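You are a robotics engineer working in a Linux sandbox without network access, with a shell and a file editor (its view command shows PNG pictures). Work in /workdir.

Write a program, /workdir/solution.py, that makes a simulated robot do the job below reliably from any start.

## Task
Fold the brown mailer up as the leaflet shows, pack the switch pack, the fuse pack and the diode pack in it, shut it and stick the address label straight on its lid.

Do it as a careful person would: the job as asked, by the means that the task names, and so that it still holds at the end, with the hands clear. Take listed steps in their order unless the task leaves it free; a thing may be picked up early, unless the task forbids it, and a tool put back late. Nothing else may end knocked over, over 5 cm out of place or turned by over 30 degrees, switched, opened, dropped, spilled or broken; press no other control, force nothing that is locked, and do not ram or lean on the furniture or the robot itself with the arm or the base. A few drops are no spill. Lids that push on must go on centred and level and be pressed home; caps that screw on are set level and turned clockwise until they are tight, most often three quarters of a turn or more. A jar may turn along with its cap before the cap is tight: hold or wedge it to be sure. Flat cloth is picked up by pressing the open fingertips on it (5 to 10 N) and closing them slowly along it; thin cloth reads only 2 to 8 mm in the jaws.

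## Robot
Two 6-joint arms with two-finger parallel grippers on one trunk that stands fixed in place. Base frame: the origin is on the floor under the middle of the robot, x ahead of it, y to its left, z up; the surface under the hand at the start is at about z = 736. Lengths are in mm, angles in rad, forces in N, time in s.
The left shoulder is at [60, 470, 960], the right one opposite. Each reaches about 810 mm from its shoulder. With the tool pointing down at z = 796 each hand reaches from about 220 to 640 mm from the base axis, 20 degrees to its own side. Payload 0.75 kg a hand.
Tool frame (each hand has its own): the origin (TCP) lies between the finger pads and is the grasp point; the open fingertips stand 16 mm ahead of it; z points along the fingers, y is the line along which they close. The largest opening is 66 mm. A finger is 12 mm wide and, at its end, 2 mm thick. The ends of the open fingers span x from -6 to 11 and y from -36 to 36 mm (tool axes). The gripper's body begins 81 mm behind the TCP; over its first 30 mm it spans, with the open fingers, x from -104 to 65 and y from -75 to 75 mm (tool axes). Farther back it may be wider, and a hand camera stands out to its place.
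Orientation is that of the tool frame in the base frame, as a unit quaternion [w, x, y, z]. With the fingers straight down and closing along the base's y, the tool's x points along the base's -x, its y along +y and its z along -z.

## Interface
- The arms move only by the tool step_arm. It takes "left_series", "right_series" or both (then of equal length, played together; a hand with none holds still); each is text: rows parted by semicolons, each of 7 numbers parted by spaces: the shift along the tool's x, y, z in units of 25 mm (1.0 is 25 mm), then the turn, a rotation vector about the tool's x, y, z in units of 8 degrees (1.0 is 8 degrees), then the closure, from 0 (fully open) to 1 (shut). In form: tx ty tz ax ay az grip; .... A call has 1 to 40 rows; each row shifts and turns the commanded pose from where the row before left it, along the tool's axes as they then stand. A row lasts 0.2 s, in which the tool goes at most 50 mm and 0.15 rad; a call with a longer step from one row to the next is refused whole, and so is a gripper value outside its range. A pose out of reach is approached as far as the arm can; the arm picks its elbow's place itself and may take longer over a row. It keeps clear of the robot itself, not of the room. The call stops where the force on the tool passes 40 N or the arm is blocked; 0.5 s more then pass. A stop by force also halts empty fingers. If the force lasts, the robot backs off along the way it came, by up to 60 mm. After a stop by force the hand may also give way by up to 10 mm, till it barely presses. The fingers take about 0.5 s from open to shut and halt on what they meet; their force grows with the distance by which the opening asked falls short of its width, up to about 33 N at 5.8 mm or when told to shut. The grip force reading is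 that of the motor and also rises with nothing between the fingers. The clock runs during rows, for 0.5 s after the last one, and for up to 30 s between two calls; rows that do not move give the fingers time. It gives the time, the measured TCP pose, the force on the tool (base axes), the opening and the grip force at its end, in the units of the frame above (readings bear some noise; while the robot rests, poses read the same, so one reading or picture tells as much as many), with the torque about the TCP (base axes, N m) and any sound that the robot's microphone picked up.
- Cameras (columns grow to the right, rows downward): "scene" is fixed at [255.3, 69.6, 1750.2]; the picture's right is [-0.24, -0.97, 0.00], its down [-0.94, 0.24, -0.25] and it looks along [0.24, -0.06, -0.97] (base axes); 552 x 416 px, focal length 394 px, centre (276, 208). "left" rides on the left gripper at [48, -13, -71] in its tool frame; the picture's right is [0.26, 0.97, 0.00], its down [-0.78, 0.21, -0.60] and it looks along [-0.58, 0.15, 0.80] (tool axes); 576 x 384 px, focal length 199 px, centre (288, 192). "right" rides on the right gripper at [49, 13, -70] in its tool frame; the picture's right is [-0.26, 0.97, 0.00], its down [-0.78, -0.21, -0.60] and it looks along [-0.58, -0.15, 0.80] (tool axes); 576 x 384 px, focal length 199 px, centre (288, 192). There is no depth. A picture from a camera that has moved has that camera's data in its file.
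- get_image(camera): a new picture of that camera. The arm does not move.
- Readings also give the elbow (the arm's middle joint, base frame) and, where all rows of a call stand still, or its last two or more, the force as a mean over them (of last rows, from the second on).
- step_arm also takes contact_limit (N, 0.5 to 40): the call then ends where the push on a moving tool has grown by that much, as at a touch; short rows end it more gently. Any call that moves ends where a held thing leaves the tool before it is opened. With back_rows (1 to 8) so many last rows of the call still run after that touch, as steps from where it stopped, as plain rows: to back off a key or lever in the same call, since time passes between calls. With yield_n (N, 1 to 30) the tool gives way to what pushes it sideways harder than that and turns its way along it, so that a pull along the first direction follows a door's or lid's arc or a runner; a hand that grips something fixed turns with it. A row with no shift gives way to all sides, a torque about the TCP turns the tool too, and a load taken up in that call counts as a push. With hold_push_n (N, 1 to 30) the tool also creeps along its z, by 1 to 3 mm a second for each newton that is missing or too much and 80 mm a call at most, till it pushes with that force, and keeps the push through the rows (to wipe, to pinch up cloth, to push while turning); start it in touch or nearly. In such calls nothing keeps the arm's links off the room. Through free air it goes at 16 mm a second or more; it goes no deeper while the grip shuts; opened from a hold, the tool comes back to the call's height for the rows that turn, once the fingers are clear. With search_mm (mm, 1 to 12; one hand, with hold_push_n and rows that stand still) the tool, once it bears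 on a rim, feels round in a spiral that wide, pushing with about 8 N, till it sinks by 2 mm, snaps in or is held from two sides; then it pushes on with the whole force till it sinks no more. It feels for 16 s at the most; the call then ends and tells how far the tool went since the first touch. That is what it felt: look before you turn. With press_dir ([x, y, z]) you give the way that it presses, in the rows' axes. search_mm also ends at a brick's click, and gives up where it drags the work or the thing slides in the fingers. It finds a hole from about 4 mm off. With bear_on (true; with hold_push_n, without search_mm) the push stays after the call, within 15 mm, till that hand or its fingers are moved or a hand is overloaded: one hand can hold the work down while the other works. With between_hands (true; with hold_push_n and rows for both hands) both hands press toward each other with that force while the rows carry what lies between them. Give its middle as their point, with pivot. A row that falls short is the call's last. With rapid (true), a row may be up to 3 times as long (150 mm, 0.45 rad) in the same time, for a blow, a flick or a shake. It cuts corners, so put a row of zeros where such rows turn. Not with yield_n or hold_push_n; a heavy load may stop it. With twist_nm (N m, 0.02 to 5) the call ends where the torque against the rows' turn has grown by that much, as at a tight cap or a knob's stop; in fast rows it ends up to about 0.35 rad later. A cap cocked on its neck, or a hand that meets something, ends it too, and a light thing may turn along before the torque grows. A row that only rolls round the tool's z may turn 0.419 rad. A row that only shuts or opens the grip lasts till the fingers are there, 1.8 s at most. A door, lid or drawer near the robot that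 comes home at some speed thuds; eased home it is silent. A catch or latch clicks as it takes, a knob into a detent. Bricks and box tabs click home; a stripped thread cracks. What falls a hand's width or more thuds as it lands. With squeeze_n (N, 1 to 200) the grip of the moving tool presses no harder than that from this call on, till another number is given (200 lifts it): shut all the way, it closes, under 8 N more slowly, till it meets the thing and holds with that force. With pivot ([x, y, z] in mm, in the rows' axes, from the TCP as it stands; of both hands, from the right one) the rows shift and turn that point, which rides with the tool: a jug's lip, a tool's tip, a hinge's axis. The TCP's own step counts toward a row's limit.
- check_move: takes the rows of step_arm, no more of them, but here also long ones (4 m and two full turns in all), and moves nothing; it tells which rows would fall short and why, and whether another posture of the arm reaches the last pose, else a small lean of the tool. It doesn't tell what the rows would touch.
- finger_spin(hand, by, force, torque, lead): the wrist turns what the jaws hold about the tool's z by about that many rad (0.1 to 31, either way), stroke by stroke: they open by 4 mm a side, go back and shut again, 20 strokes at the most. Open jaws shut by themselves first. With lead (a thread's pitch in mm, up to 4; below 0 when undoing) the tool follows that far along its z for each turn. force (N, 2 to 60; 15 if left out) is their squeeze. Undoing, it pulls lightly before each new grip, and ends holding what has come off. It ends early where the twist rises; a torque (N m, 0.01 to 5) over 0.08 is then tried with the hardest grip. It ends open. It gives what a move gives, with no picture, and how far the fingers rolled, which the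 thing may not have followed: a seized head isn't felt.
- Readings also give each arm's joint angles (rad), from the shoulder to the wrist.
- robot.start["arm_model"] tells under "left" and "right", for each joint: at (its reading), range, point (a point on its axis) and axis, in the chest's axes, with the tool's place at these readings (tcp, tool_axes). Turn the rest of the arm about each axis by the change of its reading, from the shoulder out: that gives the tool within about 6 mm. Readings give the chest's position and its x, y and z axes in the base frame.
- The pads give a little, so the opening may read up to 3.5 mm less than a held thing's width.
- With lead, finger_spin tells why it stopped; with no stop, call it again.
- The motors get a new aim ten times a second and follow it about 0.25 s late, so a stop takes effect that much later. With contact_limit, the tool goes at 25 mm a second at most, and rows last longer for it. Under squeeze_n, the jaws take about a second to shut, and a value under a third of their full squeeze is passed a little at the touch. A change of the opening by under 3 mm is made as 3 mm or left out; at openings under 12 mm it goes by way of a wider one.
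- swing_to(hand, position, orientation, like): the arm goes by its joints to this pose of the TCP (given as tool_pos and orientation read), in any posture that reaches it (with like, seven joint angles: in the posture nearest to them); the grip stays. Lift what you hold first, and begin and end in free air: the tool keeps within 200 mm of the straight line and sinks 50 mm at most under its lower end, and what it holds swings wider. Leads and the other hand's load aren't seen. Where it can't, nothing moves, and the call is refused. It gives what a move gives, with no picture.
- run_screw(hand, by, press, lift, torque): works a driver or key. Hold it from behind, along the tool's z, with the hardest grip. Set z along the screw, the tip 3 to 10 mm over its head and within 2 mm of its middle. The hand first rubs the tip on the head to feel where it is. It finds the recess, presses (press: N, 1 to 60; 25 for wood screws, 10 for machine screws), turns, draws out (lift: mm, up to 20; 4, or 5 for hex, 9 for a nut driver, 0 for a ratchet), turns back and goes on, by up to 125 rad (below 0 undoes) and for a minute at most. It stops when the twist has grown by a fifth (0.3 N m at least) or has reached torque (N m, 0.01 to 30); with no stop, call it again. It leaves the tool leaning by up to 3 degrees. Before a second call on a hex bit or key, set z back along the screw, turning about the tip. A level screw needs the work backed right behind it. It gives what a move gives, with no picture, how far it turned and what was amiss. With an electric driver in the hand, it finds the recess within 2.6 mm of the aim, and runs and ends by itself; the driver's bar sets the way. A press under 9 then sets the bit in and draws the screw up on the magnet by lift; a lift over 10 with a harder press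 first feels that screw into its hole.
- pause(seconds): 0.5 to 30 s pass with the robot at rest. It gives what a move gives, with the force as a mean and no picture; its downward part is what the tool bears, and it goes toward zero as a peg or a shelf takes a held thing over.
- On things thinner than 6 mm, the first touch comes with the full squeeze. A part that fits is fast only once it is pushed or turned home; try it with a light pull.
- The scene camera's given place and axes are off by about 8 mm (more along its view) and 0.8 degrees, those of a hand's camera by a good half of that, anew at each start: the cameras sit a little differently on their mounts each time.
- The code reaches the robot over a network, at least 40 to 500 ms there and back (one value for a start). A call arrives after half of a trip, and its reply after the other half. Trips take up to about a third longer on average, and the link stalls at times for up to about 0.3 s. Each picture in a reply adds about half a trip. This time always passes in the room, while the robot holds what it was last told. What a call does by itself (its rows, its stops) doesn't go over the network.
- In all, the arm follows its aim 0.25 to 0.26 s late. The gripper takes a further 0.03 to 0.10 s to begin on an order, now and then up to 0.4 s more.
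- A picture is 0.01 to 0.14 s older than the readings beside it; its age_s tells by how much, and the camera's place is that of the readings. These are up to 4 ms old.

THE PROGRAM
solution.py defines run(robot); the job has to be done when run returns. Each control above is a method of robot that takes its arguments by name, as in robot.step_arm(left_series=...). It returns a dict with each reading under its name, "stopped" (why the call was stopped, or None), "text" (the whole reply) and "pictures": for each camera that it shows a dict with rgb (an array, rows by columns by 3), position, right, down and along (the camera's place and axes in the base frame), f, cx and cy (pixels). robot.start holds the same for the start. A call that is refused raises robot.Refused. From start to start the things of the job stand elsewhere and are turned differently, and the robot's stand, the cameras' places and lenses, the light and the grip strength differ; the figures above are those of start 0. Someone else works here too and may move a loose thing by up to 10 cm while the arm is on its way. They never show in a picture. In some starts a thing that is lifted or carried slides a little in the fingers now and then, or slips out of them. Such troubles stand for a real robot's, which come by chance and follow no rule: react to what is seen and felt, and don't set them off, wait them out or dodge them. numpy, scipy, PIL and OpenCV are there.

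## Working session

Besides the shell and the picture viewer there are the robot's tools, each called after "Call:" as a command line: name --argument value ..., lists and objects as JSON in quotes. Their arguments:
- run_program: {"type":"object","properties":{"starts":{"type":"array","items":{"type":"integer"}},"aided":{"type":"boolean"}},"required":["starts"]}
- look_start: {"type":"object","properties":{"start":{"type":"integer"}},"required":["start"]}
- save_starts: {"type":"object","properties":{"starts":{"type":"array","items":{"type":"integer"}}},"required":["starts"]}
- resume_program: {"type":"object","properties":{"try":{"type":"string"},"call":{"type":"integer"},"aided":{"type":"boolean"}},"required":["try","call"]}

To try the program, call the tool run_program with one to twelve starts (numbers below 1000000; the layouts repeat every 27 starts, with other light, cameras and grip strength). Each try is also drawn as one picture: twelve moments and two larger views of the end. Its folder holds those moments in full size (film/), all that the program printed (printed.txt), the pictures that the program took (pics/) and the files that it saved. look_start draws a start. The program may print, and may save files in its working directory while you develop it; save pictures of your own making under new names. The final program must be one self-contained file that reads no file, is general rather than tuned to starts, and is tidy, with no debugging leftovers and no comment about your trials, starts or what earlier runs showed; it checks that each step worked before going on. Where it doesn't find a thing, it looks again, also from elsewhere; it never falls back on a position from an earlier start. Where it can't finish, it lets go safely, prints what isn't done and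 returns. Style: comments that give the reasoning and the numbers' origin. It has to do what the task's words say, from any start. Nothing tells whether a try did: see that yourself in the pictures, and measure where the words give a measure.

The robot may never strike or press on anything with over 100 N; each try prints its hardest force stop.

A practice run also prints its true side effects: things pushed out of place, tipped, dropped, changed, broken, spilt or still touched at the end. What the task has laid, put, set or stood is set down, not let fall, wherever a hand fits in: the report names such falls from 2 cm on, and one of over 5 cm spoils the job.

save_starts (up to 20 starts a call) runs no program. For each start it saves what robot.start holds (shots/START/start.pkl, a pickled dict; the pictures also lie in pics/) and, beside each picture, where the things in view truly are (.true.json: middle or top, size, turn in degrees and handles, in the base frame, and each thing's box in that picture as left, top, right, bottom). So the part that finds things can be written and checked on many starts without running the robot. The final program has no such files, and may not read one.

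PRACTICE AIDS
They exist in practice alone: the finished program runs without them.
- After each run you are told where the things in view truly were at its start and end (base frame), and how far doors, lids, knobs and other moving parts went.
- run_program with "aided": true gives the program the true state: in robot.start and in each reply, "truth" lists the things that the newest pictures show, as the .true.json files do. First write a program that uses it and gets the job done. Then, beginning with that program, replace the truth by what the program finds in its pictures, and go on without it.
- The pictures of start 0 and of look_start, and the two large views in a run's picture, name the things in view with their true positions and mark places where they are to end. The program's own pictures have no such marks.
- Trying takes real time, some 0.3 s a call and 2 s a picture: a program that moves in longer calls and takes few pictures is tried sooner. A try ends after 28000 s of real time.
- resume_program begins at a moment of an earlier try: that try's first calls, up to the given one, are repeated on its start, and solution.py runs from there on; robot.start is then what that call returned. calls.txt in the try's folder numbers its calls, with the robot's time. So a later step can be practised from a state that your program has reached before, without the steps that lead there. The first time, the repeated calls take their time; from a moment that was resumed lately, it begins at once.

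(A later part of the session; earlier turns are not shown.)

```bash
cd /workdir && wc -l src/*.py dev/*.py
```

```text
    22 src/00_head.py
    99 src/10_geometry.py
   154 src/20_mailer.py
    84 src/30_kinematics.py
   216 src/35_arms.py
   192 src/40_vision.py
   147 src/50_room.py
   186 src/55_strokes.py
   171 src/58_planning.py
   177 src/60_bench.py
   149 src/65_handling.py
    44 src/70_folding.py
    56 dev/aid.py
    80 dev/base.py
    21 dev/cal1.py
    27 dev/cal2.py
    17 dev/cal3.py
    34 dev/cal4.py
    18 dev/cal5.py
    20 dev/col.py
     4 dev/ed.py
    58 dev/hooks.py
    10 dev/lg.py
    31 dev/mkrooms.py
    29 dev/mock.py
   125 dev/mot.py
    53 dev/rect0.py
    49 dev/rect1.py
    12 dev/sheet.py
    21 dev/t1.py
     5 dev/t10.py
    28 dev/t11.py
    26 dev/t2.py
    32 dev/t3.py
    13 dev/t4.py
    13 dev/t5.py
    19 dev/t6.py
    12 dev/t7.py
    20 dev/t8.py
    12 dev/t9.py
    20 dev/tr.py
    13 dev/util.py
     8 dev/x_back.py
     7 dev/x_cal.py
    30 dev/x_lag.py
     9 dev/x_park.py
    24 dev/x_pry.py
  2597 total
```

```bash
cd /workdir && cat src/00_head.py src/10_geometry.py src/20_mailer.py
```

```text
"""Fold the brown mailer, pack it, shut it and label it.

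Lengths are in mm and forces in N.  Joint angles are in rad, all other angles
in degrees.  A pose is a 4 x 4 matrix; most helpers also take stacks of them.
"""
import copy
import itertools
from collections import namedtuple

import cv2
import numpy as np
from scipy import ndimage, optimize, sparse
from scipy.sparse.csgraph import dijkstra
from scipy.spatial.transform import Rotation


class Setback(Exception):
    """A step went wrong in such a way that a new look and a new try may help."""


class GiveUp(Exception):
    """The job cannot be finished."""
# ---------------------------------------------------------------------------
# Geometry
# ---------------------------------------------------------------------------

X, Y, Z = np.eye(3)
LEVEL = np.array([1.0, 1.0, 0.0])


def norm(v):
    return np.linalg.norm(v, axis=-1)


def unit(v):
    v = np.asarray(v, float)
    return v / np.maximum(norm(v), 1e-12)[..., None]


def dot(a, b):
    return (np.asarray(a) * b).sum(-1)


def sind(angle):
    return np.sin(np.radians(angle))


def cosd(angle):
    return np.cos(np.radians(angle))


def wrap(angle, period=360.0):
    return (angle + period / 2) % period - period / 2


def pose_of(axes=np.eye(3), origin=np.zeros(3)):
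    axes, origin = np.asarray(axes, float), np.asarray(origin, float)
    pose = np.zeros(np.broadcast_shapes(axes.shape[:-2], origin.shape[:-1]) + (4, 4))
    pose[..., :3, :3], pose[..., :3, 3], pose[..., 3, 3] = axes, origin, 1
    return pose


def shift(offset):
    return pose_of(origin=offset)


def rotate(pose, vector):
    return np.einsum('...ij,...j->...i', pose[..., :3, :3], np.asarray(vector, float))


def apply(pose, point):
    return rotate(pose, point) + pose[..., :3, 3]


def inverse(pose):
    back = pose_of(np.swapaxes(pose[..., :3, :3], -1, -2))
    back[..., :3, 3] = -rotate(back, pose[..., :3, 3])
    return back


def turn(axis, angle, through=np.zeros(3)):
    """Rotation about a line."""
    k = np.cross(np.eye(3), axis)
    angle = np.asarray(angle, float)[..., None, None]
    pose = pose_of(np.eye(3) + sind(angle) * k + (1 - cosd(angle)) * (k @ k))
    pose[..., :3, 3] = through - rotate(pose, through)
    return pose


def nudge(twist):
    """The small motion given by a rotation vector (rad) and a shift."""
    return pose_of(Rotation.from_rotvec(twist[..., :3]).as_matrix(), twist[..., 3:])


def twist_of(pose):
    return np.concatenate([Rotation.from_matrix(pose[..., :3, :3]).as_rotvec(), pose[..., :3, 3]], -1)


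def lying(x, y, z, yaw):
    """The pose of a thing that lies level."""
    return shift(np.stack(np.broadcast_arrays(x, y, z), -1)) @ turn(Z, yaw)


def heading(vector):
    return np.degrees(np.arctan2(vector[..., 1], vector[..., 0]))


def yaw_of(pose):
    return heading(pose[..., :3, 0])


def between(a, b, share, point=np.zeros(3)):
    """Poses from a to b in which the given point of the body goes straight."""
    share = np.asarray(share, float)[:, None]
    axes = a @ nudge(share * twist_of(inverse(a) @ b))
    return placed(axes, point, (1 - share) * apply(a, point) + share * apply(b, point))


def placed(orientation, point, target):
    """The pose with this orientation that has the body's point at the target."""
    return pose_of(orientation[..., :3, :3], target - rotate(orientation, point))
# ---------------------------------------------------------------------------
# The mailer
# ---------------------------------------------------------------------------
# Its frame lies on the table under the middle of the bottom, with x along the
# long side and y toward the lid.  The outlines are the die-cut shape of the
# flat blank in that frame.  Hinges lie halfway up the card, and their angles
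# count from flat (0) toward the finished box (90).

CARD = 3.0
MID = CARD / 2
SIDES = {'right': 1, 'left': -1}

Panel = namedtuple('Panel', 'parent hinge outward outline')


def mirrored(half):
    return half + [(-x, y) for x, y in half[::-1] if x]


def die_cut():
    panels = {}

    def add(name, parent, hinge, outward, outline, flip=(1, 1)):
        outline = np.array(outline, float) * flip
        if cv2.contourArea(outline.astype(np.float32), True) < 0:
            outline = outline[::-1]
        panels[name] = Panel(parent, np.r_[np.multiply(hinge, flip), MID],
                             np.r_[np.multiply(outward, flip), 0.0], outline)

    add('bottom', None, (0, 0), (0, 1), mirrored([(83.2, -51.5), (83.2, 51.5)]))
    add('front wall', 'bottom', (0, -51.5), (0, -1),
        mirrored([(0, -103.3), (7.5, -106.2), (11.3, -114.3), (80, -114.3), (80, -51.5)]))
    add('back wall', 'bottom', (0, 51.5), (0, 1), mirrored([(80, 51.5), (80, 114.5)]))
    add('lid', 'back wall', (0, 114.5), (0, 1), mirrored([(72.3, 114.5), (72.3, 213.8)]))
    add('tuck', 'lid', (0, 213.8), (0, 1),
        mirrored([(67.5, 213.8), (67.5, 251), (64.9, 261), (57.5, 268.3), (47.5, 271)]))
    for side, sx in SIDES.items():
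        for end, sy in (('back', 1), ('front', -1)):
            add(f'{side} {end} ear', f'{end} wall', (80, 83), (1, 0),
                [(80, 54.8), (124.5, 54.8), (127.5, 58), (127.5, 96.5), (102.5, 111.2), (80, 112.5)], (sx, sy))
        add(f'{side} outer wall', 'bottom', (83.2, 0), (1, 0),
            [(83.2, -53), (146.4, -53), (146.4, 53), (83.2, 53)], (sx, 1))
        add(f'{side} wall top', f'{side} outer wall', (146.4, 0), (1, 0),
            [(146.4, -49.5), (153, -49.5), (153, 49.5), (146.4, 49.5)], (sx, 1))
        add(f'{side} inner wall', f'{side} wall top', (153, 0), (1, 0),
            [(153, -49), (215, -46), (215, 46), (153, 49)], (sx, 1))
        add(f'{side} wing', 'lid', (72.3, 163), (1, 0),
            [(72.3, 116.9), (88, 121.3), (98, 127), (112.3, 140.6), (125.9, 159.4), (125.9, 188.9),
             (72.3, 208.3)], (sx, 1))
    return panels


PANELS = die_cut()
NAMES = list(PANELS)


def hinge_axis(name):
    return np.cross(PANELS[name].outward, Z)


def carried_by(name):
    """The panel and all that hang on it."""
    return [name] + [n for child in NAMES if PANELS[child].parent == name for n in carried_by(child)]


def edge_samples(spacing=4.0):
    """Points along every panel's outline: their panel, place and outward normal."""
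    rows = []
    for index, panel in enumerate(PANELS.values()):
        for a, b in zip(panel.outline, np.roll(panel.outline, -1, 0)):
            count = int(norm(b - a) / spacing)
            along = unit(b - a)
            rows += [[index, *(a + (b - a) * (k + 1) / (count + 1)), MID, along[1], -along[0], 0]
                     for k in range(count)]
    rows = np.array(rows)
    return rows[:, 0].astype(int), rows[:, 1:4], rows[:, 4:]


def panel_chart(scale=2, reach=280):
    """A function that tells which panel a point of the flat blank is on (-1: none)."""
    chart = np.zeros((2 * reach * scale,) * 2, np.uint8)
    for index, panel in enumerate(PANELS.values()):
        cv2.fillPoly(chart, [np.rint((panel.outline + reach) * scale).astype(np.int32)], index + 1)

    def lookup(points):
        cell = np.clip(np.rint((points[..., :2] + reach) * scale), 0, len(chart) - 1).astype(int)
        return chart[cell[..., 1], cell[..., 0]].astype(int) - 1
    return lookup


def hull_sides(outline):
    """The outward normals of a convex hull's sides, and a point on each."""
    hull = cv2.convexHull(outline.astype(np.float32))[:, 0]
    hull = np.c_[hull, np.zeros(len(hull))]
    return unit(np.cross(np.roll(hull, -1, 0) - hull, Z)), hull


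EDGE_PANEL, EDGE_POINT, EDGE_NORMAL = edge_samples()
panel_at = panel_chart()
PANEL_SIDES = {name: hull_sides(panel.outline) for name, panel in PANELS.items()}


class Mailer:
    """Where the mailer lies and how far each of its hinges is bent."""

    def __init__(self, pose=np.eye(4), angles=None):
        self.pose = pose
        self.angles = {**dict.fromkeys(NAMES, 0.0), **(angles or {})}
        self.frame = {None: pose}
        for name, panel in PANELS.items():
            self.frame[name] = self.frame[panel.parent] @ turn(hinge_axis(name), self.angles[name], panel.hinge)
        self.frames = np.array([self.frame[name] for name in NAMES])

    def at(self, pose):
        return Mailer(pose, self.angles)

    def bent(self, angles):
        return Mailer(self.pose, {**self.angles, **angles})

    def slope(self, name):
        """The sum of the hinges' angles from the bottom out to this panel."""
        return self.angles[name] + self.slope(PANELS[name].parent) if name else 0.0

    def locked(self, side):
        """Whether this side's wall is rolled in all the way."""
        return self.slope(f'{side} inner wall') > 255

    def corners(self, name):
        outline = PANELS[name].outline
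        return apply(self.frame[name], np.c_[outline, np.full(len(outline), MID)])

    def cast(self, eye, points):
        """For rays from the eye through the points: the first panel hit (-1: none)
        and how far behind the point that is."""
        back = inverse(self.frames)
        start = apply(back, eye)[:, None]
        ray = (points - eye) @ self.frames[:, :3, :3]
        share = (MID - start[..., 2]) / np.where(abs(ray[..., 2]) < 1e-9, 1e-9, ray[..., 2])
        hit = panel_at(start + share[..., None] * ray) == np.arange(len(NAMES))[:, None]
        share = np.where(hit & (share > 0), share, np.inf)
        first = share.min(0)
        return np.where(first < np.inf, share.argmin(0), -1), (first - 1) * norm(points - eye)

    def distance(self, points, names=NAMES):
        """From each point to the nearest of these panels; it comes out a little short off their corners."""
        flat = np.ascontiguousarray(points.reshape(-1, 3).T, np.float32)
        nearest = np.full(flat.shape[1], np.inf, np.float32)
        for name in names:
            normals, corners = PANEL_SIDES[name]
            normals = rotate(self.frame[name], np.vstack([Z, normals]))
            offsets = dot(normals, apply(self.frame[name], np.vstack([MID * Z, corners])))
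            beyond = np.float32(normals) @ flat - np.float32(offsets)[:, None]
            nearest = np.minimum(nearest, np.maximum(abs(beyond[0]) - MID, 0) ** 2 + beyond[1:].max(0, initial=0) ** 2)
        return np.sqrt(nearest).reshape(points.shape[:-1])
```

```bash
cd /workdir && cat src/30_kinematics.py src/35_arms.py
```

```text
# ---------------------------------------------------------------------------
# The arms' kinematics and shape
# ---------------------------------------------------------------------------
# Six joints: waist, shoulder, elbow, forearm roll, wrist pitch, tool roll.  At
# zero the arm points straight up.  The lengths
# follow from the joints' places in robot.start["arm_model"].

UPPER_ARM, FOREARM, HAND = 305.85, 300.0, 199.7
JOINT_AXES = Z, Y, Y, Z, Y, Z
SHOULDER = {'left': np.array([60.0, 470.0, 960.0]), 'right': np.array([60.0, -470.0, 960.0])}
# The joints' ranges less a margin.  The wrist pitch stays well above zero and
# the elbow bent, because the robot's own solver loses its way at both.
JOINT_LOW = np.array([-2.6, -1.2, 0.3, -2.95, 0.3, -2.95])
JOINT_HIGH = np.array([2.6, 1.37, 2.7, 2.95, 2.1, 2.95])

OPEN = 66.0
# A fingertip is a chisel edge at this z of the tool, between these two x.
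TIP_Z, TIP_X = 15.5, (-1.0, 8.5)
TIP = np.array([np.mean(TIP_X), 0.0, TIP_Z])


def link_frames(shoulder, q):
    """The frames of the six joints and, last, of the tool."""
    frames = [shift(shoulder)]
    for j, (axis, length) in enumerate(zip(JOINT_AXES, (0, 0, UPPER_ARM, FOREARM, 0, 0))):
        frames.append(frames[-1] @ shift(length * Z) @ turn(axis, np.degrees(q[..., j])))
    return frames[1:] + [frames[-1] @ shift(HAND * Z)]


def forward(shoulder, q):
    return link_frames(shoulder, q)[-1]


def backward(shoulder, tool):
    """Joints for a tool pose, elbow up and wrist pitch positive.  Out of reach,
    the elbow comes out straight, which is outside its allowed range."""
    wrist = apply(tool, -HAND * Z) - shoulder
    cos_elbow = np.clip((dot(wrist, wrist) - UPPER_ARM ** 2 - FOREARM ** 2) / (2 * UPPER_ARM * FOREARM), -1, 1)
    waist, elbow = np.arctan2(wrist[..., 1], wrist[..., 0]), np.arccos(cos_elbow)
    lift = (np.arctan2(norm(wrist[..., :2]), wrist[..., 2])
            - np.arctan2(FOREARM * np.sin(elbow), UPPER_ARM + FOREARM * cos_elbow))
    forearm = (turn(Z, np.degrees(waist)) @ turn(Y, np.degrees(lift + elbow)))[..., :3, :3]
    m = np.swapaxes(forearm, -1, -2) @ tool[..., :3, :3]
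    return np.stack([waist, lift, elbow, np.arctan2(m[..., 1, 2], m[..., 0, 2]),
                     np.arccos(np.clip(m[..., 2, 2], -1, 1)), np.arctan2(m[..., 2, 1], -m[..., 2, 0])], -1)


def joint_margin(q):
    """How far (rad) the nearest joint is from its end.  The wrist bends less toward
    the side of the big camera, which would meet the forearm."""
    camera_side = 2.1 - 0.55 * np.clip(-1.3 * np.cos(q[..., 5]), 0, 1) - q[..., 4]
    return np.minimum(np.minimum(q - JOINT_LOW, JOINT_HIGH - q).min(-1), camera_side)


def hand_balls(gap):
    """Balls (x, y, z, radius in the tool frame) that fill the hand at this opening."""
    balls = []
    for back in (3, 8, 15, 24, 36, 52, 70):  # each finger is a wedge that widens from its tip
        r = min(1 + 0.21 * back, 14)
        balls += [(x, side * (gap / 2 + 0.95 * r), TIP_Z - back, r) for side in (-1, 1)
                  for x in (TIP_X[0] - 0.4 * back + r, TIP_X[1] + 0.24 * back - r)]
    balls += [(x, y, -90, 15) for x in (-10, 10) for y in (-63, 63)]  # the ends of the fingers' rail
    balls += [(0, y, -95, 24) for y in (-36, 36)]
    balls += [(52, 0, -84, 19), (-80, 0, -112, 32)]  # the two cameras
    balls += [(-4, 0, -112, 38), (0, 0, -158, 36), (0, 0, -HAND, 42)]  # motors and wrist
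    return np.array(balls, float)


# The fingers' tips, middles and roots and the hand's body; they suffice for coarse checks.
SPARSE = np.r_[4, 7, 16, 19, 24:39]


def moved_balls(pose, balls):
    centres = balls[:, :3] @ np.swapaxes(pose[..., :3, :3], -1, -2) + pose[..., None, :3, 3]
    return np.concatenate([centres, np.broadcast_to(balls[:, 3:], centres.shape[:-1] + (1,))], -1)


FOREARM_BALLS = np.array([(0, 0, z, 40) for z in (0, 60, 120, 180, 240)], float)


def balls_apart(a, b):
    """The least gap between two sets of balls."""
    gaps = norm(a[..., :, None, :3] - b[..., None, :, :3]) - a[..., :, None, 3] - b[..., None, :, 3]
    return gaps.min((-1, -2))
# ---------------------------------------------------------------------------
# Driving the arms
# ---------------------------------------------------------------------------

# The servos are springs (N m per rad): to push, a joint is sent past its place.
STIFFNESS = np.array([170.0, 250.0, 230.0, 70.0, 150.0, 25.0])
# The weights of upper arm, forearm and hand: the joint that carries each, its place along the link, and N.
WEIGHTS = (1, 200, 7.8), (2, 170, 7.4), (5, 80, 8.8)
# A joint sags under its load, and friction, which grows with the load, leaves it short of its command.
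SAG = np.array([2, 3, 2, 2, 2, 2]) / 1000  # rad per N m
FRICTION = np.array([2.5, 2, 2, 2.5, 4.5, 2.5]) / 1000  # rad
LOAD_FRICTION = np.array([1.9, 2.1, 1.4, 1.9, 1.9, 1.9]) / 1000  # rad per N m
MOTOR_LOW = np.array([-3.0, -1.7, 0.1, -3.04, 0.15, -3.04])
MOTOR_HIGH = np.array([3.0, 1.405, 2.88, 3.04, 2.19, 3.04])
ROW_SECONDS, ROW_SHIFT, ROW_TURN, CALL_ROWS = 0.2, 49.0, 0.147, 40
NO_PUSH = np.zeros(3)

# One step of a path: joints, opening of the fingers, force that the tip exerts.
Row = namedtuple('Row', 'q gap push')


class Arm:
    """One arm.  Its joint angles are the true ones: the readings plus their calibrated errors."""

    def __init__(self, name, reply):
        self.name, self.shoulder, self.reply = name, SHOULDER[name], reply
        self.nominal_mount = inverse(self.reported()) @ camera_pose(reply['pictures'][name])
        self.set_errors(np.zeros(18))
        self.gap = min(self.reading('gripper_width'), OPEN)
        self.habits = np.zeros((2, 6))  # this arm's own extra sag and friction, as shares of the usual friction
        self.restart()

    def set_errors(self, errors):
        """Errors of the joints' zeros, of the camera's mount and of the arm's foot, six each."""
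        self.zero = errors[:6]
        self.mount = self.nominal_mount @ nudge(errors[6:12])
        self.foot = self.usual_foot = shift(self.shoulder) @ nudge(errors[12:]) @ shift(-self.shoulder)

    def restart(self):
        """Go on from the measured pose."""
        self.sent, self.q = self.reported(), self.joints()
        self.sense, self.trim, self.push = np.zeros(6), np.zeros(6), NO_PUSH

    def reading(self, key):
        return np.array(self.reply[f'{self.name}_{key}'], float)

    def reported(self):
        axes = Rotation.from_quat(np.roll(self.reading('orientation'), -1))
        return pose_of(axes.as_matrix(), self.reading('tool_pos'))

    def joints(self):
        return backward(self.shoulder, self.reported()) + self.zero

    def tool(self, q=None):
        """The tool's true pose, at the measured joints unless others are given."""
        return self.foot @ forward(self.shoulder, self.joints() if q is None else q)

    def solve(self, tool):
        return backward(self.shoulder, inverse(self.foot) @ tool)

    def balls(self, q, gap, which=slice(None)):
        frames = link_frames(self.shoulder, q)
        return np.concatenate([moved_balls(self.foot @ frames[-1], hand_balls(gap)[which]),
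                               moved_balls(self.foot @ frames[2], FOREARM_BALLS)], -2)

    def command(self, row):
        """The pose to ask for so that the arm ends up at the row's joints with the row's push."""
        self.sense = np.clip(self.sense + (row.q - self.q) / 0.001, -1, 1)
        self.q, self.gap, self.push = row
        frames = link_frames(self.shoulder, row.q)
        axes = np.array([rotate(frame, axis) for frame, axis in zip(frames, JOINT_AXES)])
        pivots = np.array(frames)[:6, :3, 3]

        def torques(link, point, force):
            return dot(axes, np.cross(apply(frames[link], point) - pivots, force)) * (np.arange(6) <= link) / 1000

        load = sum(torques(link, place * Z, -weight * Z) for link, place, weight in WEIGHTS)
        self.friction = FRICTION + LOAD_FRICTION * abs(load)
        lead = (self.friction * (self.habits[0] + self.sense * (1 + self.habits[1])) - SAG * load + self.trim
                + torques(6, TIP, row.push) / STIFFNESS)
        return forward(self.shoulder, np.clip(row.q - self.zero + lead, MOTOR_LOW, MOTOR_HIGH))

    def learn(self):
        """After a long move through free air: adapt to how far it missed."""
        miss = np.clip((self.q - self.joints()) / self.friction, -1, 1)
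        self.habits += 0.1 * np.array([miss, miss * self.sense])


class Path:
    """Rows for one arm, built up from where it was last sent."""

    def __init__(self, arm):
        self.arm, self.rows = arm, []
        self.last = Row(arm.q, arm.gap, arm.push)

    def through(self, joints, gap=None, push=None):
        """Opening and push change evenly on the way."""
        first = self.last
        gap, push = first.gap if gap is None else gap, first.push if push is None else np.asarray(push)
        for k, q in enumerate(joints, 1):
            share = k / len(joints)
            self.last = Row(q, first.gap + (gap - first.gap) * share, first.push + (push - first.push) * share)
            self.rows.append(self.last)
        return self

    def line(self, tool, speed=100.0, point=TIP, gap=None, push=None):
        start = self.arm.tool(self.last.q)
        rows = max(norm(apply(tool, point) - apply(start, point)) / (speed * ROW_SECONDS),
                   norm(twist_of(inverse(start) @ tool)[:3]) / 0.1)
        joints = self.arm.solve(between(start, tool, np.linspace(0, 1, int(rows) + 2)[1:], point))
        if joint_margin(joints).min() < -0.06 or abs(np.diff([self.last.q, *joints], axis=0)).max() > 0.6:
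            raise Setback(f'the {self.arm.name} arm cannot follow a line')
        return self.through(joints, gap, push)

    def by(self, offset, speed=100.0, **changes):
        return self.line(shift(offset) @ self.arm.tool(self.last.q), speed, **changes)

    def wait(self, seconds=ROW_SECONDS, **changes):
        return self.through([self.last.q] * round(seconds / ROW_SECONDS), **changes)


def joint_line(a, b):
    """Joints from a (left out) to b, in steps of at most 35 mm and 0.13 rad of the tool."""
    tools = forward(np.zeros(3), np.linspace(a, b, 13))
    steps = twist_of(inverse(tools[:-1]) @ tools[1:])
    rows = 12 * max(norm(steps[:, :3]).max() / 0.13, norm(steps[:, 3:]).max() / 35)
    return np.linspace(a, b, int(max(rows, abs(b - a).max() / 0.2)) + 2)[1:]


class Rig:
    """The robot's two arms and three cameras."""

    def __init__(self, robot):
        self.robot = robot
        self.left, self.right = self.arms = [Arm(name, robot.start) for name in SHOULDER]
        self.scene_pose = camera_pose(robot.start['pictures']['scene'])
        self.table_colours = {}
        self.table_z = 736.0  # from the robot's description; calibration replaces it
        self.heard = ''
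        self.resynchronise()

    def other(self, arm):
        return self.right if arm is self.left else self.left

    def take(self, reply):
        for arm in self.arms:
            arm.reply = reply
        self.heard += ''.join(line for line in reply['text'].splitlines() if 'sound' in line)

    def move(self, *paths, **options):
        """Play the paths of one or both arms together."""
        paths = [path for path in paths if path.rows]
        if not paths:
            return
        for path in paths:
            joints, gaps, _ = map(np.array, zip(*path.rows))
            tools = path.arm.tool(joints)
            if (apply(tools, TIP)[:, 2] - abs(tools[:, 2, 1]) * gaps / 2).min() < self.table_z - 6:
                raise Setback('a move would have led into the table')
        series = {path.arm.name + '_series': [] for path in paths}
        # The last row is given twice, so that the arm is at rest when it is read.
        for k in range(max(len(path.rows) for path in paths) + 1):
            goals = [path.arm.command(path.rows[min(k, len(path.rows) - 1)]) for path in paths]
            steps = np.array([twist_of(inverse(path.arm.sent) @ goal) for path, goal in zip(paths, goals)])
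            parts = int(max(norm(steps[:, :3]).max() / ROW_TURN, norm(steps[:, 3:]).max() / ROW_SHIFT)) + 1
            for path, goal, rows in zip(paths, goals, series.values()):
                arm = path.arm
                for pose in between(arm.sent, goal, np.linspace(0, 1, parts + 1)[1:]):
                    step = twist_of(inverse(arm.sent) @ pose)
                    numbers = (*step[3:] / 25, *np.degrees(step[:3]) / 8, np.clip(1 - arm.gap / OPEN, 0, 1))
                    rows.append(' '.join(f'{number:.6f}' for number in numbers))
                    arm.sent = pose
        for first in range(0, max(map(len, series.values())), CALL_ROWS):
            reply = self.robot.step_arm(**options, **{key: ';'.join(rows[first:first + CALL_ROWS])
                                                      for key, rows in series.items()})
            self.take(reply)
            if reply['stopped'] or 'out of reach' in reply['text']:
                self.resynchronise()
                raise Setback(f"a move was cut short ({str(reply['stopped'] or 'out of reach')[:60]})")

    def resynchronise(self):
        """Rows are relative, so the commanded pose has to be known.  A swing to where the tool is sets it."""
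        for arm in self.arms:
            arm.restart()
            try:
                self.take(self.robot.swing_to(
                    hand=arm.name, position=arm.sent[:3, 3].tolist(), like=arm.reading('joint angles').tolist(),
                    orientation=np.roll(Rotation.from_matrix(arm.sent[:3, :3]).as_quat(), 1).tolist()))
            except self.robot.Refused:
                pass

    def pause(self, seconds):
        self.take(self.robot.pause(seconds=seconds))

    def settle(self, *arms, within=0.8):
        """In free air: correct what friction has left of the last move."""
        for _ in range(6):
            paths = []
            for arm in arms:
                goal, now = arm.q, arm.joints()
                if norm(apply(arm.tool(now), TIP) - apply(arm.tool(goal), TIP)) > within:
                    # Joints within a count of their encoders are left alone.  About half of an error is chance.
                    off = (goal - now) * (abs(goal - now) > [0.0012, 0.0012, 0.0015, 0.004, 0.003, 0.01])
                    arm.q, arm.trim = goal - off, np.clip(arm.trim + off / 2, -0.02, 0.02)
                    paths.append(Path(arm).through([goal]))
            if not paths:
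                return
            self.move(*paths)

    def view(self, arm=None):
        """A new picture from an arm's camera, or from the scene camera."""
        name = arm.name if arm else 'scene'
        picture = self.robot.get_image(camera=name)['pictures'][name]
        if name not in self.table_colours:
            self.table_colours[name] = table_colour(picture)
        return View(picture, arm.tool() @ arm.mount if arm else self.scene_pose, self.table_colours[name])
```

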